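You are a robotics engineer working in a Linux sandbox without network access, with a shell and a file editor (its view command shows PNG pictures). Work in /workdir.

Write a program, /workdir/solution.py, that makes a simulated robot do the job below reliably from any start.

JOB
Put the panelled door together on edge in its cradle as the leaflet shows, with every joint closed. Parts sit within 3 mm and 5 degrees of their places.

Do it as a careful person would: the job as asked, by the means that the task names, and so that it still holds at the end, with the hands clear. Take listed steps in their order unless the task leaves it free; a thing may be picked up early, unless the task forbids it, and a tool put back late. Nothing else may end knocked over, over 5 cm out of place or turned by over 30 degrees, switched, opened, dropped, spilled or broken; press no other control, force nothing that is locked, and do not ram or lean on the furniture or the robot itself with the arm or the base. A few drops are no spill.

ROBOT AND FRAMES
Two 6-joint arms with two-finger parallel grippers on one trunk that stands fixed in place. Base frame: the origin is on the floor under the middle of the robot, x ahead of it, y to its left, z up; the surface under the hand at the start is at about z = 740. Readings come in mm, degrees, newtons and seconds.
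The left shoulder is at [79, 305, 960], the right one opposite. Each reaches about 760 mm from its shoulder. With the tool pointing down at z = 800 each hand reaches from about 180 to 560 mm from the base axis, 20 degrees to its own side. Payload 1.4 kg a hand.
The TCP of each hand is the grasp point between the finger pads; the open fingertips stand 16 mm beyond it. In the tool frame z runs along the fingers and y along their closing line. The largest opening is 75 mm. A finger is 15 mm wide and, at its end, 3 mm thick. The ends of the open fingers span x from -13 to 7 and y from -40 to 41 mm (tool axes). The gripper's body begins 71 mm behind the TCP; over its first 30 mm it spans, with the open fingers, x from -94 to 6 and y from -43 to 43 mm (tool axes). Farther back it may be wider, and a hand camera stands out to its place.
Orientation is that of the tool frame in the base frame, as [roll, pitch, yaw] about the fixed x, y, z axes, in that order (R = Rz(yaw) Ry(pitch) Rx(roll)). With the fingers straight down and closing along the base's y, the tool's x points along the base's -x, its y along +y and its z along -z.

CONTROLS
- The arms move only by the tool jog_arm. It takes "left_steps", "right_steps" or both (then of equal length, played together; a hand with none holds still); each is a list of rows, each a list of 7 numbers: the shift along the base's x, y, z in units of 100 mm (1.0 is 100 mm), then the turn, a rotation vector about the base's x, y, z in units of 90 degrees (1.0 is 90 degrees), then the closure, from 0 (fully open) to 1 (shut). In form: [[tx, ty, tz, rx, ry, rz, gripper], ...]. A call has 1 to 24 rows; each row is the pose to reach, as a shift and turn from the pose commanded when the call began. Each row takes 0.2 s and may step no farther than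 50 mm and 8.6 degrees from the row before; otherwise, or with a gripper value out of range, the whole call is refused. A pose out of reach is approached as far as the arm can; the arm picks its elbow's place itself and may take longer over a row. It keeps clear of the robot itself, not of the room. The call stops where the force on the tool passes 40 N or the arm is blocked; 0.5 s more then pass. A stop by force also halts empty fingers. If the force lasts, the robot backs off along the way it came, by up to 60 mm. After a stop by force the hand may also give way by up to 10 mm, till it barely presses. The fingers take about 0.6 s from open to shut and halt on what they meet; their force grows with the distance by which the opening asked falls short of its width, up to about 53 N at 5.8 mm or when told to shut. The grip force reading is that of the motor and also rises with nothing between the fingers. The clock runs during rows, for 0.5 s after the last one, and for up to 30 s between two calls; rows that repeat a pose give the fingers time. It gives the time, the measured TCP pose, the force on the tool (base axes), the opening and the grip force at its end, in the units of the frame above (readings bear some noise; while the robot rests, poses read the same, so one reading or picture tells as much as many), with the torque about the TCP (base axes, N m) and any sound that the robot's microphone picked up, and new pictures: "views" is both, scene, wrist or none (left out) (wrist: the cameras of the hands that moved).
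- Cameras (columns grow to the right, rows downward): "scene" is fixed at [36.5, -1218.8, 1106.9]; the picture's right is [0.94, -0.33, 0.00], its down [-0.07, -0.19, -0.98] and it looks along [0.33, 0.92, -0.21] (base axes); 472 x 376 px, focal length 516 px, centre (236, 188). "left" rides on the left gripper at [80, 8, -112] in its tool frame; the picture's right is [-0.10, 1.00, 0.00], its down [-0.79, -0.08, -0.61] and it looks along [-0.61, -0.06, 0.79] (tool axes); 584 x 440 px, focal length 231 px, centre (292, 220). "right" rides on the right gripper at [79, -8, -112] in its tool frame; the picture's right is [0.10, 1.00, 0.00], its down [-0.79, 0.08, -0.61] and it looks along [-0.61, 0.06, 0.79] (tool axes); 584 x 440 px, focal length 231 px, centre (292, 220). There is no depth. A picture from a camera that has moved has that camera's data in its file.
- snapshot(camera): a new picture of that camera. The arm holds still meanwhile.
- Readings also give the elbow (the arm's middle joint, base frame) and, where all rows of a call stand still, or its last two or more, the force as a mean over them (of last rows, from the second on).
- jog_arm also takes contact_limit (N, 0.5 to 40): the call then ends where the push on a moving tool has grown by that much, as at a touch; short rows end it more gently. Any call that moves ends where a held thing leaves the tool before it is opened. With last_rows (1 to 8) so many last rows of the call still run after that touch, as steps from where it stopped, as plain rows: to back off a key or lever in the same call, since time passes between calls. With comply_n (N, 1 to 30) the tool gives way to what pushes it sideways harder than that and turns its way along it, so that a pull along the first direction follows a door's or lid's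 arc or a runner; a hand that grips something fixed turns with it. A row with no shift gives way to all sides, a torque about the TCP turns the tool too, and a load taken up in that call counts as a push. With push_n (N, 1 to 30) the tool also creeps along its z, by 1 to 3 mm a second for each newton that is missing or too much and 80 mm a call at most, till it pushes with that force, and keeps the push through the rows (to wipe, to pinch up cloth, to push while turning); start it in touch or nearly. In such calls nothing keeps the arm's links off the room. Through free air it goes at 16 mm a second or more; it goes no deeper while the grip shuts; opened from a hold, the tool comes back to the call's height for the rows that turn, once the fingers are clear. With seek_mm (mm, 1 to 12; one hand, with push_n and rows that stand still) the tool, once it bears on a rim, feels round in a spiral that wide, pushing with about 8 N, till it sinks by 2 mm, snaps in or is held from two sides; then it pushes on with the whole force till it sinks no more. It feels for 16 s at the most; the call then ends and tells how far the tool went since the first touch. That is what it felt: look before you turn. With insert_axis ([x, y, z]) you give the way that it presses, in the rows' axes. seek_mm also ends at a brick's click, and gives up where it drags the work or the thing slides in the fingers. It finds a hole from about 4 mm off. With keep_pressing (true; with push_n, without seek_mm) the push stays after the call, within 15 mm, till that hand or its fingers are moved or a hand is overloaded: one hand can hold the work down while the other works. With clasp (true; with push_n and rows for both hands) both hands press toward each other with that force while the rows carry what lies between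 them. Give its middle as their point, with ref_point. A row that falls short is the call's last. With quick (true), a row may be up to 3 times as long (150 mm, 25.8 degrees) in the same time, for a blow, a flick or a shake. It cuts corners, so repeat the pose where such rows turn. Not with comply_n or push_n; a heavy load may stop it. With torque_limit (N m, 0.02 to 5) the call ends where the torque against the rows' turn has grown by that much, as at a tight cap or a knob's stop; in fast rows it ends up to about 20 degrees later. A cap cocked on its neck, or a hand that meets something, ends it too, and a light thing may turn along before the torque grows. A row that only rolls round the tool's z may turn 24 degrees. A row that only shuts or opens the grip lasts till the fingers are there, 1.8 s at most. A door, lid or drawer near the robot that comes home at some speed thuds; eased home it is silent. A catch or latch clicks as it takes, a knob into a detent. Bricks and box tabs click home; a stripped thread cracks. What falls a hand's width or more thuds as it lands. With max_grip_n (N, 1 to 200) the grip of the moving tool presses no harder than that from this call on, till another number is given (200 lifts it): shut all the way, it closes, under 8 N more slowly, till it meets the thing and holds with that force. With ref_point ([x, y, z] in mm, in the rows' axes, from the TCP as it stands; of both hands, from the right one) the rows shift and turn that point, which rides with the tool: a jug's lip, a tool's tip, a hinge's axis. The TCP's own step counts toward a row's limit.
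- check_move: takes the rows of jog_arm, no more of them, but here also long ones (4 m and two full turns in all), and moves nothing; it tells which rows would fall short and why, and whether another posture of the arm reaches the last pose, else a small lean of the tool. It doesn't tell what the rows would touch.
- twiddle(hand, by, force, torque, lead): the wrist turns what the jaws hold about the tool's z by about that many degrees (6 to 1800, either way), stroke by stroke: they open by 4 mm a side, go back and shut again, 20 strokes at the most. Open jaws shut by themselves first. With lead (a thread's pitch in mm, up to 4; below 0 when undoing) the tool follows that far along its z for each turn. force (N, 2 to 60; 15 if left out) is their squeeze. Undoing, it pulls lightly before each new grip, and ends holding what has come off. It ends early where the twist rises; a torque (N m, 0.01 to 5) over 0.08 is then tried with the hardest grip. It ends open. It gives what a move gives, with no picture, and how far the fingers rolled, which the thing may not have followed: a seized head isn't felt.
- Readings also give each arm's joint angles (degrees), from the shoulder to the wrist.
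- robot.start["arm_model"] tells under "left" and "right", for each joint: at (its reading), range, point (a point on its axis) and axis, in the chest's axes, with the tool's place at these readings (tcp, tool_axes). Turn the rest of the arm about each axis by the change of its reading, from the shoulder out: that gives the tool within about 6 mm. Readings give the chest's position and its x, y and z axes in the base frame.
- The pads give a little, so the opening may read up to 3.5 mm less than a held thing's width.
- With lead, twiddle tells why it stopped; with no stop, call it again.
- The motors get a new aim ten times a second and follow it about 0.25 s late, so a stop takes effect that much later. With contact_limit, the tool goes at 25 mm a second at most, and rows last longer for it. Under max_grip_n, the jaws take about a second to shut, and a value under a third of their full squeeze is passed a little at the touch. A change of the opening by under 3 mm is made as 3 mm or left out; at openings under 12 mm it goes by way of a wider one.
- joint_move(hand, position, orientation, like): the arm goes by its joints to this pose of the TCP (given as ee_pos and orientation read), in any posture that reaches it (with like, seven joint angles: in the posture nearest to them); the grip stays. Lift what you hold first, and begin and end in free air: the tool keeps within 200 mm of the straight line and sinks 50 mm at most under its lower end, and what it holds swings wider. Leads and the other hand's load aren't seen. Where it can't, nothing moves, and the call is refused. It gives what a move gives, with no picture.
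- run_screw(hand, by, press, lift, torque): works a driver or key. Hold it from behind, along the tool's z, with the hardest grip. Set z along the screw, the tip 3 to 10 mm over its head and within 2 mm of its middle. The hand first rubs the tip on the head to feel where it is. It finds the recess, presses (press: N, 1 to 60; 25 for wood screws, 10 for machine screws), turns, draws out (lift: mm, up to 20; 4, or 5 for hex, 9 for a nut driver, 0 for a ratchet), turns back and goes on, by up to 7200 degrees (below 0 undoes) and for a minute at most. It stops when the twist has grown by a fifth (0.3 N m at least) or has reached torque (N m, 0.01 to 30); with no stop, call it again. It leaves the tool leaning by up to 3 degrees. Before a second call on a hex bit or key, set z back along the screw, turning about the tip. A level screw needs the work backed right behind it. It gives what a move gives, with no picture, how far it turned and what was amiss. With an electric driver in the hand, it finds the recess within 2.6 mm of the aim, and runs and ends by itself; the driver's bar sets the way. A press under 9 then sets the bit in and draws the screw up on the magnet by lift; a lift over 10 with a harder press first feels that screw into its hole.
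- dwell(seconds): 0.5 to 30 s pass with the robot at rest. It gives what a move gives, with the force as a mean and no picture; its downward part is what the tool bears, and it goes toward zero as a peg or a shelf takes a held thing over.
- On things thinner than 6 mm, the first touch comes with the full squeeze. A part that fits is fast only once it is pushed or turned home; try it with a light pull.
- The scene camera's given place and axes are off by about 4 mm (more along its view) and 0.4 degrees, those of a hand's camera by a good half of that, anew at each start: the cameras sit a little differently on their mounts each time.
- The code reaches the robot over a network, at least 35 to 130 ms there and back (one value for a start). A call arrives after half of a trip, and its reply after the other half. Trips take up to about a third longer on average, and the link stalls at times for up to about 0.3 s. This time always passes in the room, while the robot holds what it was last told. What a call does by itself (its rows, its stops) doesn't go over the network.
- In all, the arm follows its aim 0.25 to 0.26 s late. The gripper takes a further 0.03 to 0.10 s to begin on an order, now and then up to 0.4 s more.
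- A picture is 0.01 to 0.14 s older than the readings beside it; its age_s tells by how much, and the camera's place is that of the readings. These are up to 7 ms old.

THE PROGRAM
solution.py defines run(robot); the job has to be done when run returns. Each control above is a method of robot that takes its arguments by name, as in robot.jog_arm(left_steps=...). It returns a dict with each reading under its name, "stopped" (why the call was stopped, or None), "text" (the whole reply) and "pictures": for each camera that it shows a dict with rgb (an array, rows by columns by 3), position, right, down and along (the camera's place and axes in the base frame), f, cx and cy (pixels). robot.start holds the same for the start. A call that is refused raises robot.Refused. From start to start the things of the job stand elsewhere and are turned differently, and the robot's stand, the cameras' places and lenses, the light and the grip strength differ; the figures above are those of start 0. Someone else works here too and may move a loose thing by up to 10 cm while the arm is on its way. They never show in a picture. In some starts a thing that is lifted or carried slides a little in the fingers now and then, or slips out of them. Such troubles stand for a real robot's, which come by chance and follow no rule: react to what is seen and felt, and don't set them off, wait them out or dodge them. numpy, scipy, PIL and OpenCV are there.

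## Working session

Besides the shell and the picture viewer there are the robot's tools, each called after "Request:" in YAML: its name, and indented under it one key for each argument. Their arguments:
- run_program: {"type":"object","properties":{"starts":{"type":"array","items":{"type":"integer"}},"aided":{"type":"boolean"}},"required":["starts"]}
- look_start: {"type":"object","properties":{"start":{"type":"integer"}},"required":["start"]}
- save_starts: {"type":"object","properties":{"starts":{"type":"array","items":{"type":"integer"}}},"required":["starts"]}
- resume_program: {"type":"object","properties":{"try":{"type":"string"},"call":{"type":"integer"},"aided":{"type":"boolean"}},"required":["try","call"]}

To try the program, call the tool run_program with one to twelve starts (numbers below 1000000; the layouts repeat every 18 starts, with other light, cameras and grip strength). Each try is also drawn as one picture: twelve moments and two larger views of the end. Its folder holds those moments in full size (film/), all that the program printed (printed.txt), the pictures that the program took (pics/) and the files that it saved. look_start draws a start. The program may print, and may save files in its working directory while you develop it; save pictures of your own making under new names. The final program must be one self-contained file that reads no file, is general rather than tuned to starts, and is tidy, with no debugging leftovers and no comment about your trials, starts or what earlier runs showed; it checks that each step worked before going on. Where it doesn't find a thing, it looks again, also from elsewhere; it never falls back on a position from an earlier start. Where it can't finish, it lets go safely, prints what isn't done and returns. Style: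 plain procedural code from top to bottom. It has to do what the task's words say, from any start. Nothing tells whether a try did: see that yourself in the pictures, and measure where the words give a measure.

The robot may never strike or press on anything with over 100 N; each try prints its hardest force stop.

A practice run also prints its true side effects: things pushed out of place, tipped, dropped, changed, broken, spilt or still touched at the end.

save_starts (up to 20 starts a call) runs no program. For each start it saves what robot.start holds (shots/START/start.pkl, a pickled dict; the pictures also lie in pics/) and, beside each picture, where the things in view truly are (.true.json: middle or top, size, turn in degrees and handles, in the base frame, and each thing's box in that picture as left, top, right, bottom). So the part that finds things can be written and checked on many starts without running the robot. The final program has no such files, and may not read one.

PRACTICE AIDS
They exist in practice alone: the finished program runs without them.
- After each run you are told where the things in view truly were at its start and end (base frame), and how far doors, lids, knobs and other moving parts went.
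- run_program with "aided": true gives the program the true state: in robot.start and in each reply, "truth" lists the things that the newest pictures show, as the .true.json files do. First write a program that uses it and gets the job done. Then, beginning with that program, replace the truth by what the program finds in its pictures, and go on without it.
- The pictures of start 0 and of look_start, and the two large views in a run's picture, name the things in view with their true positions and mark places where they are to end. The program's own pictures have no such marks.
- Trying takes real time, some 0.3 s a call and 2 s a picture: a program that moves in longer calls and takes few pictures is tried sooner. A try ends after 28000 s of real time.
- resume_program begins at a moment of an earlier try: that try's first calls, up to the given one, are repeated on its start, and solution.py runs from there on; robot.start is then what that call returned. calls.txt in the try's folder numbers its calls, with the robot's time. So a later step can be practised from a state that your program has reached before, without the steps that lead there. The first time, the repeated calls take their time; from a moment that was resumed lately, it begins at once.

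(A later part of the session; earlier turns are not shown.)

View /workdir/dev/s.png

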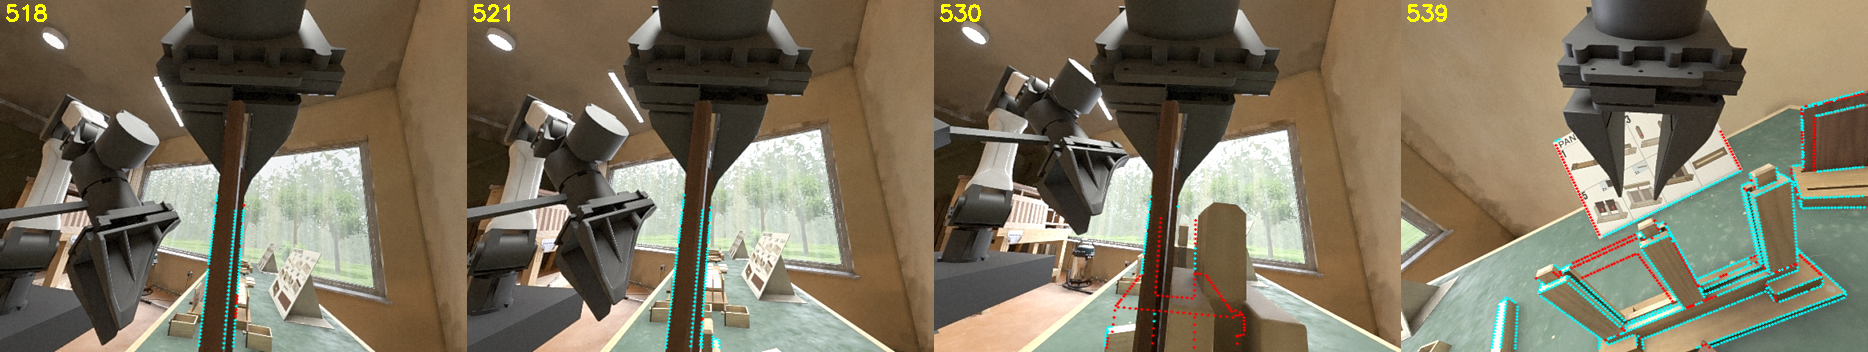

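```bash
cd /workdir && ls && ls runs | tail -20 && wc -l src/*.py && cat src/a_kin.py src/d_move.py
```

```text
__pycache__
dev
old
pics
runs
shots
solution.py
src
start0
022_start0
023_start0
024_start19
024_start31
025_start19
025_start31
026_start19
026_start31
027_start31
028_start31
030_start36
030_start44
030_start49
030_start50
031_start36
031_start37
031_start39
031_start44
031_start49
031_start50
  153 src/a_kin.py
  185 src/b_see.py
  221 src/c_world.py
  257 src/d_move.py
  343 src/e_find.py
  199 src/f_grasp.py
  461 src/g_work.py
 1819 total
"""Puts the panelled door together in its cradle.

The hand cameras are fitted to box models of the parts. A Kalman filter turns these fits into the poses of the parts
and the errors of both arms. Grasps and paths are planned on that estimate, and the joints are mated by touch.
Lengths are in mm, angles in degrees, forces in N. A part's x is its thickness, its y runs along the door, its z up.
"""
from contextlib import suppress
from functools import cache
from itertools import islice
from types import SimpleNamespace

import cv2
import numpy as np
from scipy.sparse.csgraph import dijkstra
from scipy.spatial.transform import Rotation as Rot

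HANDS = ("left", "right")
OTHER = {"left": "right", "right": "left"}
SIDE = {"left": 1.0, "right": -1.0}
Q_LOW = np.array([-148.0, -88.0, 18.0, -88.0, 2.0, -118.0])
Q_HIGH = np.array([173.0, 118.0, 175.0, 88.0, 178.0, 118.0])
EX, EY, EZ = np.eye(3)


# ---------------------------------------------------------------- poses and arm kinematics

def pose(R=None, p=(0.0, 0.0, 0.0)):
    R = np.eye(3) if R is None else R
    T = np.zeros(np.broadcast_shapes(R.shape[:-2], np.shape(p)[:-1]) + (4, 4))
    T[..., :3, :3], T[..., :3, 3], T[..., 3, 3] = R, p, 1.0
    return T


def rot(vector):
    return cv2.Rodrigues(np.radians(np.asarray(vector, float)))[0]


def twist(e):
    return pose(rot(e[3:]), e[:3])


def turn_of(T):
    return Rot.from_matrix(T[..., :3, :3]).as_rotvec(degrees=True)


def inv(T):
    R = np.swapaxes(T[..., :3, :3], -1, -2)
    return pose(R, -(R @ T[..., :3, 3:])[..., 0])


def apply(T, points):
    points = np.asarray(points, float)
    if points.ndim == 1:
        return T[..., :3, :3] @ points + T[..., :3, 3]
    return points @ np.swapaxes(T[..., :3, :3], -1, -2) + T[..., None, :3, 3]


def shifted(T, d):
    return pose(T[..., :3, :3], T[..., :3, 3] + d)


def turned(T, vector, point):
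    """The pose T turned about a point of the base frame."""
    R = rot(vector)
    return pose(R, point - R @ point) @ T


def between(A, B, s):
    return pose(rot(s * turn_of(B @ inv(A))) @ A[:3, :3], (1 - s) * A[:3, 3] + s * B[:3, 3])


def adjoint(T):
    """Maps a small motion in the frame T to the same motion about the base frame's origin."""
    R = T[:3, :3]
    return np.block([[R, np.radians(np.cross(T[:3, 3], R.T)).T], [np.zeros((3, 3)), R]])


def chain(hand, q):
    """Points and axes of the six joints, and the tool's pose, for one posture or many."""
    s = SIDE[hand]
    q1, q2, q3, q4, q5, q6 = np.moveaxis(np.radians(q)[..., None], -2, 0)
    phi, psi, theta, swing, roll = -s * q1, q2 + q3 - np.pi / 2, q2 + q3 + q4 - np.pi / 2, s * (q5 - np.pi / 2), -s * q6
    out, n = np.cos(phi) * EX + np.sin(phi) * EY, np.cos(phi) * EY - np.sin(phi) * EX
    base = (60.0, 300.0 * s, 960.0) + 0 * out
    shoulder = base + 20 * out
    elbow = shoulder + 264 * (np.sin(q2) * out + np.cos(q2) * EZ)
    fore = elbow + (245 * np.cos(psi) + 60 * np.sin(psi)) * out + (60 * np.cos(psi) - 245 * np.sin(psi)) * EZ
    u, v = np.cos(theta) * out - np.sin(theta) * EZ, np.sin(theta) * out + np.cos(theta) * EZ
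    wrist = fore + 74 * u
    z, y0 = np.cos(swing) * u + np.sin(swing) * n, np.cos(swing) * n - np.sin(swing) * u
    x, y = np.sin(roll) * y0 - np.cos(roll) * v, np.cos(roll) * y0 + np.sin(roll) * v
    return (np.stack([base, shoulder, elbow, fore, wrist, wrist], -2),
            np.stack([0 * n - s * EZ, n, n, n, s * v, -s * z], -2),
            pose(np.stack([x, y, z], -1), wrist + 166.3 * z + 44 * x))


def fk(hand, q):
    return chain(hand, q)[2]


def ik(hand, T):
    """Joint angles for tool poses (one or many); NaN where the arm is too short."""
    s = SIDE[hand]
    x, z = T[..., :3, 0], T[..., :3, 2]
    w = T[..., :3, 3] - 166.3 * z - 44 * x - (60.0, 300.0 * s, 960.0)
    phi = np.arctan2(w[..., 1], w[..., 0])
    c, sn = np.cos(phi), np.sin(phi)
    zr, zn = c * z[..., 0] + sn * z[..., 1], c * z[..., 1] - sn * z[..., 0]
    xr, xn = c * x[..., 0] + sn * x[..., 1], c * x[..., 1] - sn * x[..., 0]
    theta = (np.arctan2(-z[..., 2], zr) + np.pi / 2) % (2 * np.pi) - np.pi / 2
    r = np.hypot(w[..., 0], w[..., 1]) - 20 - 74 * np.cos(theta)
    h = w[..., 2] + 74 * np.sin(theta)
    d, fore = np.hypot(r, h), np.hypot(245, 60)
    with np.errstate(invalid="ignore"):
        swing = np.arcsin(np.clip(zn, -1, 1))
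        q2 = np.arctan2(r, h) - np.arccos((d * d + 264 ** 2 - fore ** 2) / (2 * 264 * d))
    psi = np.arctan2(264 * np.cos(q2) - h, r - 264 * np.sin(q2)) + np.arctan2(60, 245)
    xu = xr * np.cos(theta) - x[..., 2] * np.sin(theta)
    xv = xr * np.sin(theta) + x[..., 2] * np.cos(theta)
    roll = np.arctan2(np.cos(swing) * xn - np.sin(swing) * xu, -xv)
    return np.degrees(np.stack([-s * phi, q2, psi - q2 + np.pi / 2, theta - psi, np.pi / 2 + s * swing, -s * roll], -1))


def leeway(q):
    """Degrees left to the nearest joint limit; negative for postures that the arm can't take."""
    return np.nan_to_num(np.minimum(q - Q_LOW, Q_HIGH - q), nan=-99.0).min(-1)


def jacobian(hand, q, point):
    """Shift of a point that rides on the tool, and the turn, per degree of each joint."""
    points, axes, _ = chain(hand, q)
    return np.swapaxes(np.concatenate([np.radians(np.cross(axes, point[..., None, :] - points)), axes], -1), -1, -2)


def gravity(hand, q):
    """Torque (N m) that the arm's weight puts on each joint."""
    points, axes, T = chain(hand, q)
    middles = [(points[..., k, :] + points[..., min(k + 1, 5), :]) / 2 for k in range(1, 5)] + [apply(T, (-35, 0, -90))]
    torque = 0.0
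    for k, (mass, middle) in enumerate(zip((1.47, 0.98, 0.47, 0.4, 0.8), middles)):
        lever = middle[..., None, :] - points
        torque += 0.00981 * mass * (lever[..., 0] * axes[..., 1] - lever[..., 1] * axes[..., 0]) * (np.arange(6) < k + 2)
    return torque


def read_pose(reading, hand):
    R = Rot.from_euler("xyz", reading[hand + "_orientation"], degrees=True).as_matrix()
    return pose(R, reading[hand + "_ee_pos"])


def tool(p, yaw=0.0, tilt=0.0, roll=0.0):
    """Tool pose: fingers down, tilted forward, headed by yaw and rolled about the fingers."""
    return pose(rot(yaw * EZ) @ rot((180 - tilt) * EY) @ rot(roll * EZ), p)


# ---------------------------------------------------------------- keeping clear of things, and moving

FIXTURES = blocks([(100, 1100, -1100, 1100, 600, TABLE), STAND, (-45, 45, -45, 45, 865, 1700)]
                  + [(15, 105, s * 255, s * 345, 865, 1000) for s in BOTH])
JOINT_WEIGHT = np.array([1.0, 1.0, 0.8, 0.6, 0.5, 0.3])
UNREACHED = "can't reach there"


class Trouble(Exception):
    """A step that didn't work out."""


class NoWay(Trouble):
    """A place that a hand can't get to."""


@cache
def hand_balls(width):
    """Balls (x, y, z, radius) that make up a gripper with this opening."""
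    balls = [(x, y, -76, 15) for x in (-80, -55, -30, -6) for y in (-30, 0, 30)]
    balls += [(-44, 0, -105, 42), (-44, 0, -135, 36), (-44, 0, -166, 48), (88, 0, -123, 24), (50, 0, -123, 10)]
    for z in np.linspace(14, -68, 8):
        far = np.interp(z, (-58, 14), (-91, -11))
        for x in np.linspace(far, 5, int((5 - far) / 15) + 2):
            balls += [(x, s * (width / 2 + y), z, 2) for s in BOTH for y in (2, np.interp(z, (-58, 14), (25, 3)))]
    return np.array(balls, float)


def part_balls(name, T):
    model = MODELS[KINDS[name]]
    sizes = np.ceil((model["high"][0] - model["low"][0]) / 14).astype(int) + 1
    grid = np.meshgrid(*map(np.linspace, model["low"][0], model["high"][0], np.where(sizes > 3, sizes, 2)))
    tips = np.vstack([model["low"], model["high"]])
    points = apply(T, np.vstack([np.stack(grid, -1).reshape(-1, 3), tips]))
    return np.c_[points, np.zeros(len(points))]


def as_boxes(bodies):
    frames = np.concatenate([inv(T @ pose(None, (m["low"] + m["high"]) / 2)) for m, T in bodies])
    return frames.astype(np.float32), np.concatenate([(m["high"] - m["low"]) / 2 for m, _ in bodies]).astype(np.float32)


def obstacles(S, hand=None, skip=None, extra=()):
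    """Boxes to keep clear of: the room, the things, and with a wide berth a hand's fellow and further arm bodies."""
    names = [name for name in S.things if name != skip and S.things[name].hand in (None, OTHER.get(hand))]
    arms = [({"low": model["low"] - 28, "high": model["high"] + 28}, T)
            for model, T in list(extra) + (arm_bodies(S, OTHER[hand]) if hand else [])]
    beyond = blocks([(100, 1100, S.left_end, 1200, 600, TABLE + 115)])
    return as_boxes([(FIXTURES, pose()), (beyond, pose())] + [(MODELS[KINDS[name]], where(S, name)) for name in names] + arms)


def box_distances(boxes, points):
    frames, halves = boxes
    local = (points.astype(np.float32) @ frames[:, :3, :3].reshape(-1, 3).T).reshape(points.shape[:-1] + (-1, 3))
    out = np.abs(local + frames[:, :3, 3]) - halves
    x, y, z = np.moveaxis(np.maximum(out, 0), -1, 0)
    return np.sqrt(x * x + y * y + z * z) + np.minimum(np.maximum(np.maximum(out[..., 0], out[..., 1]), out[..., 2]), 0)


def gap(balls, T, boxes):
    return (box_distances(boxes, apply(T, balls[:, :3])).min(-1) - balls[:, 3]).min(-1)


def clearance(S, hand, Q, balls, boxes):
    """How near the arm, with these balls on its tool, comes to the boxes in each posture."""
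    points, axes, T = chain(hand, bent(S, hand, np.atleast_2d(Q)))
    upper, fore = (points[:, k, None] + np.linspace(0, 1, 5)[:, None] * (points[:, k + 1] - points[:, k])[:, None] for k in (1, 2))
    hand_points = apply(T, balls[:, :3])
    motor = points[:, 4:5] + SIDE[hand] * np.array([[42], [72]]) * axes[:, 4:5]
    centres = apply(foot_pose(S, hand)[0], np.concatenate([hand_points, upper[:, 2:4], fore, motor], 1))
    radii = np.r_[balls[:, 3], 40, 40, 55, 45, 45, 45, 52, 42, 49]
    near = box_distances(boxes, centres[:, np.r_[0:len(balls):7, -9:0]]).min((0, 1)) < 170
    near[0] = True
    own = np.linalg.norm(hand_points[:, :, None] - upper[:, None], axis=-1).min(-1) - balls[:, 3] - 40
    return np.minimum((box_distances((boxes[0][near], boxes[1][near]), centres).min(-1) - radii).min(-1), own.min(-1))


def carried_balls(S, hand):
    arm = S.arms[hand]
    if arm.holds is None:
        return hand_balls(round(arm.width))
    return np.vstack([hand_balls(round(arm.width)), part_balls(arm.holds, inv(hand_pose(S, hand)) @ where(S, arm.holds))])


def steps_between(hand, a, b, shift, turn):
    """Postures on the joints' straight way from a to b, which move the tool by no more than shift and turn each."""
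    T = fk(hand, np.linspace(a, b, 13))
    step = max(np.linalg.norm(np.diff(T[:, :3, 3], axis=0), axis=1).max() / shift,
               np.linalg.norm(turn_of(T[1:] @ inv(T[:-1])), axis=1).max() / turn)
    return np.linspace(a, b, int(12 * step) + 2)[1:]


def way_out(S, hand, q):
    """Postures on the roomiest straight way from a narrow place to free air."""
    balls, boxes, T = carried_balls(S, hand), obstacles(S, hand), fk(hand, bent(S, hand, q))
    ways = []
    for direction in np.stack(np.meshgrid((-1, -0.3, 0, 0.3, 1), (-1, -0.3, 0, 0.3, 1), (0.01, 1)), -1).reshape(-1, 3):
        Q = solve(S, hand, shifted(T, np.arange(0, 200, 8)[:, None] * direction / np.linalg.norm(direction)))
        rooms = np.where(leeway(Q) > 0, clearance(S, hand, np.nan_to_num(Q), balls, boxes), -99)
        ways += [(rooms[:n].min() + min(rooms[n - 1], 28) / 5 - n / 50, [q, *Q[1:n]]) for n in range(1, len(Q))]
    return max(ways, key=lambda way: way[0])[1]


def route(S, hand, start, goal, margin):
    """Postures that lead from the start to the goal through free air, if there are any."""
    balls, boxes = carried_balls(S, hand), obstacles(S, hand)
    ends = np.array([start, goal])
    room = clearance(S, hand, ends, balls, boxes)

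    def free(a, b):
        Q = steps_between(hand, a, b, 16, 4)
        away = np.linalg.norm((Q[:, None] - ends) * JOINT_WEIGHT, axis=-1)
        return np.all(clearance(S, hand, Q, balls, boxes) > np.minimum(room - 2 + margin ** 2 / 480 * away, margin).min(1))

    if free(start, goal):
        return [goal]
    rng = np.random.default_rng(margin)
    moves = [(-back, 0, up) for back in (0, 60, 120) for up in (0, 40, 90, 150, 220)][1:]
    lifted = [solve(S, hand, shifted(T, np.array(moves))) for T in fk(hand, bent(S, hand, ends))]
    spread = start + rng.random((240, 1)) * (goal - start) + rng.normal(size=(240, 6)) * 22 * rng.random((240, 1)) ** 0.5
    nodes = np.vstack(lifted + [spread])
    nodes = nodes[leeway(nodes) > 3]
    nodes = np.vstack([ends, nodes[np.concatenate([clearance(S, hand, Q, balls, boxes) for Q in np.array_split(nodes, 8)]) > margin + 4]])
    cost = np.linalg.norm((nodes[:, None] - nodes) * JOINT_WEIGHT, axis=-1) ** 1.1 + 8
    checked = set()
    for _ in range(250):
        length, after = dijkstra(cost, indices=1, return_predecessors=True)
        if length[0] > 1e5:
            break
        path = [0]
        while path[-1] != 1:
            path.append(after[path[-1]])
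        blocked = next(((a, b) for a, b in zip(path, path[1:])
                        if (a, b) not in checked and not (free(nodes[a], nodes[b]) and not checked.add((a, b)))), None)
        if blocked is None:
            return list(nodes[path[1:]])
        cost[blocked] = cost[blocked[::-1]] = 1e6
    return []


def lose(S, name):
    """Notes that a part has fallen to somewhere below."""
    define(S, name, pose(None, (*where(S, name)[:2, 3], TABLE - 200)), 1.0)
    S.missing, S.tumbled = S.missing | {name}, S.tumbled | ({name} & set(RAILS))


def notice_drop(S):
    """Gives a part up for lost if the fingers that held it have shut."""
    for hand, arm in S.arms.items():
        name = arm.holds
        if name and arm.width < GRIP_WIDTH[KINDS[name]] - 8:
            arm.holds = None
            lose(S, name)
            raise Trouble(f"the {name} has slipped out of the {hand} hand")


def send(S, hand, aims):
    """Plays joint aims as rows of tool poses, unless they end out of reach. Tells why the hand stopped, if it did."""
    arm = S.arms[hand]
    aims = np.clip(aims, Q_LOW + 0.3, Q_HIGH - 0.3)
    Q = np.vstack([steps_between(hand, a, b, 45, 7.8) for a, b in zip([arm.aim, *aims], aims)])
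    for some in np.array_split(Q, (len(Q) + 23) // 24):
        A, T = fk(hand, arm.aim), fk(hand, some)
        rows = np.c_[(T[:, :3, 3] - A[:3, 3]) / 100, turn_of(T @ inv(A)) / 90, np.full(len(T), arm.closure)]
        steps = {hand + "_steps": rows.tolist()}
        if np.abs(rows[-1, :6]).max() > 1e-4 and f" {len(rows)} (row" in S.robot.check_move(**steps)["text"]:
            return UNREACHED
        reply = S.robot.jog_arm(**steps)
        arm.aim = some[-1]
        take_readings(S, reply)
        for each in HANDS:
            if reply["stopped"] and (each == hand or f"({each} hand)" in reply["text"]):
                S.arms[each].aim = S.arms[each].q
        notice_drop(S)
        if "leant on" in reply["text"]:
            raise Trouble(f"the {hand} arm has touched something")
        if reply["stopped"]:
            return "was stopped"
    return None


def lead(S, hand, Q):
    """Aims that carry the joints through these postures against their friction."""
    arm = S.arms[hand]
    last, aims = arm.q, []
    friction = arm.friction * np.interp(np.abs(Q - arm.q).max(0), (1, 3), (0.75, 1))
    for q in Q:
        moves = np.abs(q - last) > 0.1
        arm.side, last = np.where(moves, np.sign(q - last), arm.side), np.where(moves, q, last)
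        aims.append(q + arm.sag + arm.side * friction)
    return np.array(aims)


def move(S, hand, Q):
    """Goes through postures in free air, and learns how far the joints stay behind."""
    arm = S.arms[hand]
    far = np.abs(Q[-1] - arm.q) > 2
    stopped = send(S, hand, lead(S, hand, np.array([*Q, Q[-1], Q[-1]])))
    if stopped:
        raise (NoWay if stopped == UNREACHED else Trouble)(f"the {hand} hand {stopped}")
    behind = np.clip(Q[-1] - arm.q, -1.5, 1.5)
    arm.sag = np.clip(arm.sag + np.where(far, 0.6, 0.35) * behind, -2.5, 2.5)
    arm.friction = np.clip(arm.friction + 0.12 * far * arm.side * behind, 0.7 * FRICTION, 1.4 * FRICTION)


def travel(S, hand, goal):
    """Takes a free way to a posture."""
    if leeway(goal) <= 0:
        raise NoWay(f"the {hand} hand {UNREACHED}")
    Q, out, back = [S.arms[hand].q], [], []
    way = route(S, hand, Q[0], goal, 24)
    if not way:
        out, back = way_out(S, hand, Q[0]), way_out(S, hand, goal)[::-1]
        way = route(S, hand, out[-1], back[0], 24) or route(S, hand, out[-1], back[0], 12)
    if not way:
        raise NoWay(f"there is no free way for the {hand} hand")
    for q in out[1:] + way + back[1:]:
        Q += [*steps_between(hand, Q[-1], q, 32, 6.5), q]
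    move(S, hand, Q[1:])


def postures(S, hand, poses):
    """Readings for these true tool poses, exact near the present one."""
    Q = solve(S, hand, np.array([hand_pose(S, hand), *poses]))
    Q = Q[1:] + S.arms[hand].q - Q[0]
    if not leeway(Q).min() > -1.5:
        raise NoWay(f"the {hand} hand can't reach there")
    return Q


def line(A, B, step):
    """Poses on the straight way from A to B, about step mm apart."""
    length = np.linalg.norm(B[:3, 3] - A[:3, 3]) + 3 * np.linalg.norm(turn_of(B @ inv(A)))
    return [between(A, B, s) for s in np.linspace(0, 1, int(length / step) + 2)[1:]]


def glide(S, hand, T, step=8.0):
    move(S, hand, postures(S, hand, line(hand_pose(S, hand), T, step)))


def settle(S, hand, T, within=1.2, point=(0, 0, 0)):
    """Glides to a pose, and corrects till a point of the tool's frame is near to its place."""
    for k in range(5):
        now = hand_pose(S, hand)
        if np.linalg.norm(apply(now, point) - apply(T, point)) < within + k / 2 and np.linalg.norm(turn_of(now @ inv(T))) < 1 + k / 4:
            return
        glide(S, hand, T)
    if np.linalg.norm(apply(hand_pose(S, hand), point) - apply(T, point)) > 7:
        raise Trouble(f"something is in the way of the {hand} hand")


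def set_fingers(S, hand, opening):
    arm = S.arms[hand]
    arm.closure = float(np.clip(1 - opening / 75, 0, 1))
    return send(S, hand, [arm.aim] * 3)
```

```bash
cd /workdir && cat src/f_grasp.py
```

```text
# ---------------------------------------------------------------- choosing grasps

FLIPS = [pose(rot(180 * axis)) for axis in (0 * EZ, EZ, EY, EX)]
SAME_LOOK = {"bottom stile": FLIPS[:2], "top stile": FLIPS[:2], "rail": FLIPS[::2], "muntin": FLIPS, "panel": FLIPS}
DEPTH = {"bottom stile": 22, "top stile": 18, "rail": 18, "muntin": 18, "panel": 144}
LEAN = {"bottom stile": 16}
HANDOVER_COST = 3.0
SEATS = {"bottom stile": pose(None, (0, 0, 30)), "first rail": pose(None, (0, 122, 117)),
         "second rail": FLIPS[1] @ pose(None, (0, 122, 117)), "muntin": pose(None, (0, 0, 117)),
         "first panel": pose(None, (0, 60, 117)), "second panel": pose(None, (0, -60, 117)),
         "top stile": pose(None, (0, 0, 204))}


def seat(S, name):
    return where(S, "cradle") @ SEATS[name]


def foot_of(name):
    """The middle of a part's lower end."""
    return MODELS[KINDS[name]]["low"].min(0) * EZ


def backed(T, distance):
    return T @ pose(None, (0, 0, -distance))


def withdrawn(kind, T):
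    """Where a hand goes that has let go of a part in the door."""
    return backed(T, 28) if kind in ("rail", "muntin") else shifted(backed(T, 15), 30 * EZ)


@cache
def grasp_list(kind):
    """Tool poses in a part's frame, and how little each is liked."""
    if kind == "panel":
        found = [(tool((0, y, z), yaw, tilt), abs(y) / 40 + abs(52 - z) / 30 + abs(tilt - 20) / 80)
                 for yaw in (90, -90) for tilt in range(-90, 101, 5) for y in range(-40, 41, 10) for z in (66, 52, 36, 15)]
    elif kind in ("rail", "muntin"):
        found = [(pose(rot(yaw * EZ)) @ tool((7 - np.dot((11, 16), rot(tilt * EZ)[:2, 0]), 0, z), 0, tilt),
                  abs(z + 15) / 30 + abs(tilt - 68) / 20)
                 for yaw in (0, 180) for tilt in range(45, 101, 5) for z in range(-45, 58, 14)]
    else:
        found = [(tool((0, y, z), yaw, tilt), abs(y) / 25 + abs(tilt) / 25 + z / 20)
                 for yaw in (90, -90) for tilt in range(-30, 81, 5) for y in range(-108, 109, 18) for z in (3, 10)]
    G, dislike = np.array([G for G, _ in found]), np.array([cost for _, cost in found])
    fits = gap(hand_balls(GRIP_WIDTH[kind] + 12), G, as_boxes([(MODELS[kind], pose())])) > 3
    return G[fits], dislike[fits]


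def awkward(S, hand, T):
    """A cost for each run of tool poses that grows near the joints' limits; infinite beyond them."""
    room = leeway(solve(S, hand, T)).min(-1)
    return np.where(room > 2, np.maximum(18 - room, 0) ** 2 / 50, np.inf)


def clumsy(S, hand, T):
    """A cost for each tool pose that grows as the arm nears a singular posture, where it follows badly."""
    J = jacobian(hand, solve(S, hand, T), T[:, :3, 3]) * np.repeat((0.0573, 0.1), 3)[:, None]
    return (np.maximum(0.032 - np.linalg.svd(J, compute_uv=False)[:, -1], 0) / 0.01) ** 2


def crowded(T, boxes):
    """An infinite cost for each tool pose where the gripper's bulk has no room."""
    balls = hand_balls(0)
    return np.where(gap(balls[balls[:, 3] > 5], T, boxes) > 2, 0, np.inf) if len(T) else 0


def pick_poses(T):
    return np.stack([T, backed(T, 22), backed(T, 45), shifted(T, 30 * EZ)], -3)


def all_grasps(kind):
    """The grasps under each flip of the part, and how little each is liked."""
    G, dislike = grasp_list(kind)
    return np.concatenate([flip @ G for flip in SAME_LOOK[kind]]), np.tile(dislike, len(SAME_LOOK[kind]))


def takings(S, name, hand, poses, opening):
    """The cost of each tool pose for picking a part up, and a test of whether the hand has room for it."""
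    poses, boxes = pick_poses(poses), obstacles(S)

    @cache
    def has_room(k):
        return np.all(clearance(S, hand, solve(S, hand, poses[k, :3]), hand_balls(opening), boxes) > (0.5, 3, 6))

    cost = awkward(S, hand, poses)
    cost[np.isfinite(cost)] += crowded(poses[np.isfinite(cost), 0], boxes)
    return cost, has_room


def puttings(S, name, hand, G):
    """The cost of each grasp at the part's seat, and how far over the seat each has to let go (None: no room at all)."""
    kind, goal = KINDS[name], seat(S, name)
    boxes, balls = obstacles(S, skip=name), hand_balls(GRIP_WIDTH[kind] + 10)
    ups = np.linspace(0, DEPTH[kind], 13 if kind == "panel" else 3)
    highest = ups[5] if kind == "panel" else 0

    @cache
    def height(k):
        T = shifted(goal @ G[k], ups[:, None] * EZ)
        Q = solve(S, hand, np.array([*T, *withdrawn(kind, T)]))
        going, leaving = ((leeway(Q) > 2) & (clearance(S, hand, np.nan_to_num(Q), balls, boxes) > 5)).reshape(2, -1)
        return next((up for n, up in enumerate(ups) if up <= highest and going[n:].all() and leaving[n]), None)

    entry = turned(shifted(goal, (DEPTH[kind] + 10) * EZ), -LEAN.get(kind, 0) * EY, apply(goal, foot_of(name)) + DEPTH[kind] * EZ)
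    poses = np.stack([shifted(goal, highest * EZ) @ G, shifted(goal, (DEPTH[kind] + 6) * EZ) @ G, shifted(entry, 18 * EZ) @ G], 1)
    cost = awkward(S, hand, poses)
    some = np.isfinite(cost)
    cost[some] += clumsy(S, hand, poses[some, 1]) + crowded(poses[some, 0], boxes)
    for failed in [put for other, putter, put in S.failures if (other, putter) == (name, hand)]:
        cost += 2 * np.exp(-np.linalg.norm(turn_of(G @ inv(failed)), axis=-1) / 15)
    return cost, height


def cheapest(cost, test, count):
    """Indices of the lowest costs that pass the test."""
    order = (np.unravel_index(k, cost.shape) for k in np.argsort(cost, None)[:min(500, np.isfinite(cost).sum())])
    return list(islice((index for index in order if test(*index)), count))


def stage(cost, hand, grasp, flip=pose(), height=0.0, place=None, then=None):
    """A hand's hold on a part. Either the part is passed on at a place, or it is flipped and let go at a height."""
    return SimpleNamespace(cost=cost, hand=hand, grasp=grasp, flip=flip, height=height, place=place, then=then)


@cache
def meeting_places():
    points = np.random.default_rng(0).uniform((230, -120, 950), (470, 120, 1270), (5000, 3))
    return pose(Rot.random(len(points), random_state=0).as_matrix(), points)


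def passes(S, name, gives, gets, count):
    """The best ways to pass a part on, from one of the first holds to one of the second."""
    if not gives or not gets:
        return []
    giver, getter, places, opening = gives[0].hand, gets[0].hand, meeting_places(), GRIP_WIDTH[KINDS[name]] + 18
    gives = gives[::len(gives) // 60 + 1]

    def strained(hold):
        room = np.minimum(*(leeway(ik(hold.hand, places @ backed(hold.grasp, distance))) for distance in (0, 60)))
        return hold.cost + np.where(room > 9, np.maximum(32 - room, 0) ** 2 / 250, np.inf)

    giving = np.array([strained(give) + (places[:, 2, 3] - 950) / 300 for give in gives])
    getting = np.array([strained(get) for get in gets])
    balls, boxes = hand_balls(opening), obstacles(S, skip=name)
    apart = np.array([gap(balls, np.array([get.grasp for get in gets]), as_boxes([(gripper_body(opening), give.grasp)]))
                      for give in gives])
    place = np.array([(costs + getting).argmin(1) for costs in giving])
    cost = np.take_along_axis(giving, place, 1) + getting[np.arange(len(gets)), place]
    cost += HANDOVER_COST + np.where(apart > 6, np.maximum(22 - apart, 0) / 8, np.inf)

    def has_space(i, j):
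        Q, R = (solve(S, hold.hand, np.array([backed(places[place[i, j]] @ hold.grasp, d) for d in (0, 30, 60)]))
                for hold in (gives[i], gets[j]))
        return (min(leeway(Q).min(), leeway(R).min()) > 5
                and clearance(S, giver, Q, np.vstack([balls, part_balls(name, inv(gives[i].grasp))]), boxes).min() > 30
                and clearance(S, getter, R, balls, boxes).min() > 30
                and clearance(S, getter, R, balls, as_boxes(arm_bodies(S, giver, Q[0])[1:])).min() > 30
                and clearance(S, giver, Q, balls, as_boxes(arm_bodies(S, getter, R[0])[1:])).min() > 30)

    cost[cost > cost.min(1, keepdims=True) + (np.inf if count == 1 else 1e-6)] = np.inf
    return [stage(cost[i, j], giver, gives[i].grasp, place=places[place[i, j]], then=gets[j])
            for i, j in cheapest(cost, has_space, count)]


def plan_part(S, name):
    """The first hold of the best way to bring a part to its seat, in one hand or passed on once or twice."""
    kind, holder = KINDS[name], S.things[name].hand
    flips = SAME_LOOK[kind]
    G, dislike = grasp_list(kind)
    first, first_dislike = (grip_of(S, name)[None], np.zeros(1)) if holder else all_grasps(kind)
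    plans, takes, puts = [], {}, {}
    for hand in HANDS:
        put_cost, height = puttings(S, name, hand, G)
        puts[hand] = sorted((stage(put_cost[k] + dislike[k] + height(k) / 25, hand, flip @ G[k], flip, height(k))
                             for k, in cheapest(put_cost + dislike, lambda k: height(k) is not None, 60) for flip in flips),
                            key=lambda put: put.cost)[:100]
        if holder:
            takes[hand] = [stage(0.0, hand, first[0])] * (hand == holder)
            put_cost, height = puttings(S, name, hand, inv(np.array(flips)) @ first[0])
            plans += [stage(put_cost[k] + height(k) / 25, hand, first[0], flips[k], height(k))
                      for k, in cheapest(put_cost, lambda k: hand == holder and height(k) is not None, 4)]
            continue
        take_cost, has_room = takings(S, name, hand, where(S, name) @ first, GRIP_WIDTH[kind] + 18)
        takes[hand] = [stage(take_cost[k] + first_dislike[k] / 4, hand, first[k]) for k, in cheapest(take_cost, has_room, 120)]
        cost = (take_cost + first_dislike).reshape(len(flips), -1) + put_cost
        plans += [stage(cost[f, k] + height(k) / 25, hand, flips[f] @ G[k], flips[f], height(k))
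                  for f, k in cheapest(cost, lambda f, k: height(k) is not None and has_room(f * len(G) + k), 12)]
    if min((plan.cost for plan in plans), default=np.inf) > HANDOVER_COST + 1:
        plans += [plan for hand in HANDS for plan in passes(S, name, takes[hand], puts[OTHER[hand]], 1)]
    if not plans:
        for hand in HANDS:
            middle = [stage(cost / 4, OTHER[hand], grasp) for grasp, cost in zip(*all_grasps(kind))]
            middle = [middle[k] for k in np.random.default_rng(0).permutation(len(middle))[:240]]
            onward = [plan for k in range(0, 240, 48) for plan in passes(S, name, middle[k:k + 48], puts[hand] if takes[hand] else [], 12)]
            plans += passes(S, name, takes[hand], onward, 1)
    return min(plans, key=lambda plan: plan.cost, default=None)
```

```bash
cd /workdir && sed -n 1,330p src/g_work.py
```

```text
# ---------------------------------------------------------------- taking parts

def reach_for(S, name, hand, G, opening):
    """Brings open fingers to the pose G on a part. Tells whether the part was still in its place."""
    planned = where(S, name)
    set_fingers(S, hand, opening)
    travel(S, hand, solve(S, hand, backed(planned @ G, 45)))
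    for distance in (22, 0):
        view = look(S, hand)
        if name in STICKS + STILES and not S.things[name].hand and name not in S.missing:
            along = EY if name in STILES else EZ
            refit(S, view, name, pose(None, np.outer((-18, -9, 9, 18), along)), np.r_[0.1 + 3 * along, 0.1, 0.1, 0.1])
        if name in S.in_holder and name in view["lost"]:
            S.missing = S.missing | S.in_holder | {"holder"}
        if name in S.missing or np.linalg.norm((where(S, name) - planned)[:3, 3]) > 14:
            return False
        settle(S, hand, backed(where(S, name) @ G, distance), 1.5)
    return True


def close_on(S, name, hand, G):
    """Shuts a hand on a part. Tells whether the part now lies between its pads."""
    width = GRIP_WIDTH[KINDS[name]]
    if not reach_for(S, name, hand, G, width + 18):
        return False
    set_fingers(S, hand, 0)
    if not width - (7.5 if name in PANELS else 5.5) < S.arms[hand].width < width + 2.5:
        set_fingers(S, hand, width + 18)
        glide(S, hand, backed(hand_pose(S, hand), 45))
        return False
    T = hand_pose(S, hand)
    off = inv(T) @ where(S, name) @ G
    off = twist(np.r_[off[:3, 3], turn_of(off)] * (1, 0, 1, 0, 1, 0))
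    define(S, name, T @ off @ inv(G), (2.5, 0.4, 2.5, 1, 1.5, 0.7), hand_state(S, hand)[1], hand, T)
    S.arms[hand].holds, S.in_holder = name, S.in_holder - {name}
    return True


def turn_round(S, name):
    """Turns a part that can't be taken as it lies, by pinching it askew. A panel turns its holder along."""
    things = S.in_holder | {"holder"} if name in S.in_holder else {name}
    so_far, opening = S.holder_turn * (name in PANELS), GRIP_WIDTH[KINDS[name]] + 30
    before, options = where(S, min(things, key=len)), []
    G, dislike = all_grasps(KINDS[name])
    for angle in np.array([-24, -16, -8, 8, 16, 24]) - so_far:
        trial, cost = fork(S), abs(angle + so_far) / 8
        for thing in things:
            define(trial, thing, turned(where(S, thing), angle * EZ, where(S, name)[:3, 3]), 0.1)
        if name not in PANELS and gap(part_balls(name, where(trial, name)), pose(None, 5 * EZ), obstacles(S, skip=name)) < 3:
            continue
        for part in sorted(things - {"holder"}):
            plan = plan_part(trial, part)
            cost += plan.cost if plan else np.inf if part == name else 30
            define(trial, part, seat(S, part), 0.1)
        poses = where(S, name) @ G
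        poses[:, :3, :3] = rot(angle * EZ) @ poses[:, :3, :3]
        for hand in HANDS if np.isfinite(cost) and 4 < abs(angle) < 30 else ():
            take_cost, has_room = takings(S, name, hand, poses, opening)
            take_cost += np.linalg.norm((poses - where(S, name))[:, :2, 3], axis=1) / 20
            options += [(cost + take_cost[k], hand, poses[k], angle) for k, in cheapest(take_cost + dislike, has_room, 1)]
    if not options:
        raise Trouble(f"no hand can bring the {name} to its place")
    _, hand, T, angle = min(options, key=lambda option: option[0])
    park(S, OTHER[hand])
    if reach_for(S, name, hand, inv(where(S, name)) @ T, opening):
        for less in (8, 14, 20, 26, 32, 38, 75, 12):
            set_fingers(S, hand, opening - less)
        for thing in things:
            define(S, thing, turned(where(S, thing), angle * EZ, T[:3, 3]), (5, 5, 0.2, 0.2, 0.2, 4))
        S.missing, S.holder_turn = S.missing | things, S.holder_turn + angle * (name in PANELS)
        glide(S, hand, backed(hand_pose(S, hand), 45))
        find_missing(S)
        if name in PANELS:
            S.holder_turn += turn_of(where(S, "holder") @ inv(before))[2] - angle


def free_panel(S, name, hand):
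    """Draws a panel out of its slot, or leaves it there again if the holder comes along. Tells whether it is out."""
    low, holder = hand_pose(S, hand), where(S, "holder")
    leant = turned(low, -1.5 * np.sign(SLOTS[name][0, 3]) * holder[:3, 1], apply(where(S, name), foot_of(name)))
    move(S, hand, postures(S, hand, [shifted(leant, up * EZ) for up in (0, 0, 8, 16, 26, 36)]))
    settle(S, hand, shifted(leant, 34 * EZ), 4)
    loosen(S, "holder", (2, 2, 0, 0, 0, 1.5))
    with suppress(NoWay):
        view = go_look(S, [OTHER[hand]], corners(S, "holder"), 180, 480)
        refit(S, view, "holder", pose(None, np.outer((12, 22, 32), EZ)), (3, 3, 3, 2, 3, 2))
    park(S, OTHER[hand])
    if where(S, "holder")[2, 3] < TABLE + 8:
        return True
    define(S, "holder", holder, (5, 5, 0.2, 0.2, 0.2, 4))
    slide(S, name, low @ inv(grip_of(S, name)), -3 * EZ, 8)
    slotted = hand_pose(S, hand)[2, 3] < low[2, 3] + 8
    if slotted:
        let_go(S, name)
        S.in_holder = S.in_holder | {name}
    else:
        settle(S, hand, shifted(low, 45 * EZ), 4)
    S.missing = S.missing | S.in_holder | {"holder"}
    return not slotted


def fetch(S, name):
    """Picks a part up, unless a hand has it already. Gives the plan for it."""
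    for _ in range(6):
        if not S.things[name].hand:
            find_missing(S)
        if name in S.tumbled:
            inspect(S, name)
            S.tumbled = S.tumbled - {name}
        plan, in_holder = plan_part(S, name), name in S.in_holder
        if S.things[name].hand:
            if plan is None:
                raise Trouble(f"no hand can bring the {name} to its place")
            return plan
        if plan is None:
            turn_round(S, name)
            continue
        park(S, OTHER[plan.hand])
        if in_holder:
            loosen(S, "holder", (1.5, 1.5, 0, 0, 0, 0.7))
        if not close_on(S, name, plan.hand, plan.grasp):
            continue
        if not in_holder:
            glide(S, plan.hand, shifted(hand_pose(S, plan.hand), 34 * EZ))
        if not in_holder or free_panel(S, name, plan.hand):
            look(S, plan.hand)
            return plan
    raise Trouble(f"I can't get hold of the {name}")


def hand_over(S, name, plan):
    giver, taker = plan.hand, plan.then.hand
    travel(S, giver, solve(S, giver, plan.place @ grip_of(S, name)))
    if not close_on(S, name, taker, plan.then.grasp):
        raise Trouble(f"the {taker} hand didn't get the {name}")
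    S.arms[giver].holds = None
    set_fingers(S, giver, GRIP_WIDTH[KINDS[name]] + 18)
    glide(S, giver, backed(hand_pose(S, giver), 55))
    look(S, giver)
    park(S, giver)


# ---------------------------------------------------------------- mating parts

def offset(S, name, point):
    """How far a point of a part is from its place, in the door's axes."""
    return where(S, "cradle")[:3, :3].T @ (apply(where(S, name), point) - apply(seat(S, name), point))


def raised(S, name, up, aside=(0, 0)):
    return shifted(seat(S, name), where(S, "cradle")[:3, :3] @ (*aside, up))


def leaning(goal, pivot, shift, lean):
    """A part's pose, turned about its pivot and shifted from its goal, both in the goal's axes."""
    return goal @ pose(rot(lean), np.add(pivot, shift)) @ pose(None, -np.asarray(pivot, float))


def place(S, name, T, within=1.0, point=(0, 0, 0)):
    """Brings a held part through free air to a pose."""
    grip = grip_of(S, name)
    settle(S, S.things[name].hand, T @ grip, within, apply(inv(grip), point))


def press(S, name, poses, force, point):
    """Leads a held part through poses while it pushes with a force at one of its points."""
    hand, grip = S.things[name].hand, grip_of(S, name)
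    Q = postures(S, hand, [T @ grip for T in poses])
    torque = np.degrees(np.asarray(force, float) @ jacobian(hand, S.arms[hand].q, apply(where(S, name), point))[:3]) / 1000
    aims = lead(S, hand, Q)
    for share in (1, 0.8, 0.6, 0.4, 0):
        if send(S, hand, aims + share * torque / STIFFNESS) != UNREACHED:
            return
    raise NoWay(f"the {hand} hand {UNREACHED}")


def slide(S, name, T, force=(0, 0, 0), steps=4, point=(0, 0, 0)):
    press(S, name, [between(where(S, name), T, min(k / steps, 1)) for k in range(1, steps + 3)], force, point)


def bring(S, name, plan):
    """Carries a part to over its seat, and sets the other hand to watch. Gives the hands whose cameras see it."""
    hand, kind = plan.hand, KINDS[name]
    grip, half = grip_of(S, name), MODELS[kind]["high"][0, 1]
    above = leaning(seat(S, name), foot_of(name), (0, 0, DEPTH[kind] + 26), (0, -LEAN.get(kind, 0), 0))
    travel(S, hand, solve(S, hand, above @ grip))
    loosen(S, name, (2, 0.1, 2, 0.3, 2, 0.3), hand_pose(S, hand))
    look(S, hand)
    points = apply(raised(S, name, DEPTH[kind]), foot_of(name) + np.array(
        [(x, y, z) for x in (-11, 11) for y in (-half, 0, half) for z in (-8, 2, 25)]))
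    across = np.cross(EZ, points.mean(0) - camera_state(S, {"hand": hand})[0][:3, 3])
    faces = 0.9 * np.outer(BOTH, across / np.linalg.norm(across)) + 0.44 * EZ
    lowest = raised(S, name, plan.height) @ grip
    later = [body for T in (lowest, withdrawn(kind, lowest)) for body in arm_bodies(S, hand, solve(S, hand, T))]
    try:
        go_look(S, [OTHER[hand]], points, 130 + half / 3, 330, faces, later)
    except NoWay:
        return [hand]
    return [hand, OTHER[hand]]


def sway(S, amount):
    """Takes the parts that are in the door to be at their seats, but leaning by about so many degrees."""
    carrier, pitch = "cradle", 0.05
    for name in [name for name in SEATS if name in S.done]:
        T = seat(S, name)
        define(S, name, T, (0.3, 0.4, 0.25, pitch, 0.15 + amount, 0.1), thing_state(S, carrier)[1], frame=T @ pose(None, foot_of(name)))
        carrier, pitch = name if name in STILES else carrier, 0.1 + amount / 2


def watch(S, eyes, amount=0.6):
    sway(S, amount)
    for hand in eyes:
        look(S, hand)


def cradle_stile(S, name, eyes):
    """Leads the stile into the cradle, which has no chamfer: one edge first, against an end and a side, then upright."""
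    corner = np.array([-10, 140, -18])

    def at(roll, pitch, x, y, z):
        return leaning(seat(S, name), corner, (x - 0.5, 0.5 - y, z), (-pitch, -roll, 0))

    for up in (29, 25):
        place(S, name, at(16, 3, 4.5, 8, up), 1.5, corner)
        watch(S, eyes)
    for T, force, steps in (((16, 3, 4, 8, 15), (0, 0, -1), 3), ((16, 3, 2, -2, 15.5), (0, 6, -0.5), 4),
                            ((16, -0.5, 2, -2, 15.5), (0, 5, -2), 4), ((16, 0, -2, -1, 15.5), (-2, 3, -2), 3),
                            ((0, 0, -1, 0, 11), (-2, 1, -2), 8), ((0, 0, 0.5, 0.5, -1), (0, 0, -6), 6)):
        slide(S, name, at(*T), force, steps, corner * EZ)
    watch(S, eyes)
    return ends(S, name)[:, 2].max() < DEPTH[name] - 5


def wiggle(S, name, T, push, sway=2.5):
    """Pushes a part down toward a pose while the push circles, so that it slips off edges."""
    angles = np.arange(12) * np.pi / 3
    forces = np.c_[sway * np.cos(angles), sway * np.sin(angles), np.full(12, -push)]
    press(S, name, [T] * 14, [*forces, -push * EZ, -push * EZ], foot_of(name))


def ends(S, name):
    """How far the two ends of a part's lower edge are from their places."""
    half = min(MODELS[KINDS[name]]["high"][0, 1], 122) * (name not in STICKS)
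    return np.array([offset(S, name, foot_of(name) + s * half * EY) for s in BOTH])


def poke(S, name, bias, swing):
    """Lifts a part and sets it down on its mates. Each joint takes a run-up, so that it lags alike each time."""
    hand, grip, depth = S.things[name].hand, grip_of(S, name), DEPTH[KINDS[name]]
    top = depth + (28 if name in PANELS else 11)
    rise = np.linspace(0, top - ends(S, name)[:, 2].min(), 4)[1:]
    heights = [top, top, *np.arange(top, depth + 4, -4), *(depth + np.array([3, 1, -1, -3, -5, -6, -6, -6]))]
    poses = [shifted(where(S, name), up * EZ) for up in rise]
    poses += [leaning(seat(S, name), foot_of(name), bias[:3] + up * EZ, bias[3:]) for up in heights]
    Q = postures(S, hand, [T @ grip for T in poses])
    Q[3:5] += swing
    send(S, hand, lead(S, hand, Q))


def rock(S, name, push, sideways):
    """Leads a part round on the frame, which sways along and slips under it at the ends of its play."""
    foot, middle, angles = foot_of(name), raised(S, name, DEPTH[KINDS[name]] - 3), np.arange(1, 19) * np.pi / 9
    swings = np.r_[np.c_[np.sin(angles), np.cos(angles)], np.zeros((3, 2))]
    poses = [leaning(middle, foot, (10 * x, 3 * y, 0), (0, 2 * x, 0)) for x, y in swings]
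    press(S, name, poses, np.c_[sideways * swings, np.full(len(swings), -push)], foot)


def entered(S, name):
    off = ends(S, name)
    return off[:, 2].max() < DEPTH[KINDS[name]] - 3.5 and np.abs(off[:, :2]).max() < (5 if name in STICKS else 10)


def enter(S, name, eyes):
    """Sets a part onto its mates, and corrects the aim by where it lands. Tells whether it has gone in."""
    hand, depth, foot = S.things[name].hand, DEPTH[KINDS[name]], foot_of(name)
    swing = np.where(jacobian(hand, S.arms[hand].q, apply(where(S, name), foot))[2] > -0.01, 0.7, -0.7)
    bias, lags = np.zeros(6), []
    for k in range(7):
        poke(S, name, bias, swing)
        watch(S, eyes, 0.2)
        landing = inv(seat(S, name)) @ where(S, name)
        lags.append(np.r_[(apply(landing, foot) - foot)[:2], 0, turn_of(landing)] - bias)
        bias = -np.clip(np.mean(lags[-3:] if k > 2 else lags[-2:] if k > 1 else lags[-1:], 0), -8, 8)
        off = ends(S, name)
        near = np.abs(off[:, :2]).max() < (2 if name in STICKS else 3) or off[:, 2].min() < depth - 1.5
        for sideways in ((2.5,) if name in STICKS else (1.5, 2.5, 3.5)) * int(near):
            if entered(S, name):
                break
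            if name in STICKS:
                wiggle(S, name, raised(S, name, depth - 4), 7, sideways)
            else:
                rock(S, name, 3.5 if name in PANELS else 5, sideways)
            watch(S, eyes)
        if entered(S, name):
            return True
    return False


def let_go(S, name):
    """Eases the push on a part, opens the fingers and draws the hand away."""
    hand, kind = S.things[name].hand, KINDS[name]
    arm = S.arms[hand]
    send(S, hand, [arm.q + arm.sag] * 2)
    T, rows = thing_state(S, name)
    define(S, name, T, 0.3, rows)
    arm.holds = None
    set_fingers(S, hand, GRIP_WIDTH[kind] + 14)
    send(S, hand, lead(S, hand, postures(S, hand, line(hand_pose(S, hand), withdrawn(kind, hand_pose(S, hand)), 6))))


def lower(S, name, plan, eyes):
    """Leads a part that has entered down to where the hand lets it go. Tells whether it has got there."""
    if name in PANELS:
        for up in np.linspace(DEPTH["panel"], plan.height, 5)[1:]:
            slide(S, name, raised(S, name, up), (0, 0, -0.5), 6)
            watch(S, eyes)
        return np.all(np.abs(ends(S, name)) < (5.5, 5.5, plan.height + 8))
    slide(S, name, raised(S, name, -1), (0, 0, -4), 4)
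    for push in (12, 18, 24):
        wiggle(S, name, raised(S, name, -1), push)
        slide(S, name, raised(S, name, 0), (0, 0, -2), 1)
        watch(S, eyes)
        if np.all(np.abs(ends(S, name)) < (3, 3, 1.5)):
            return True
    return False
```

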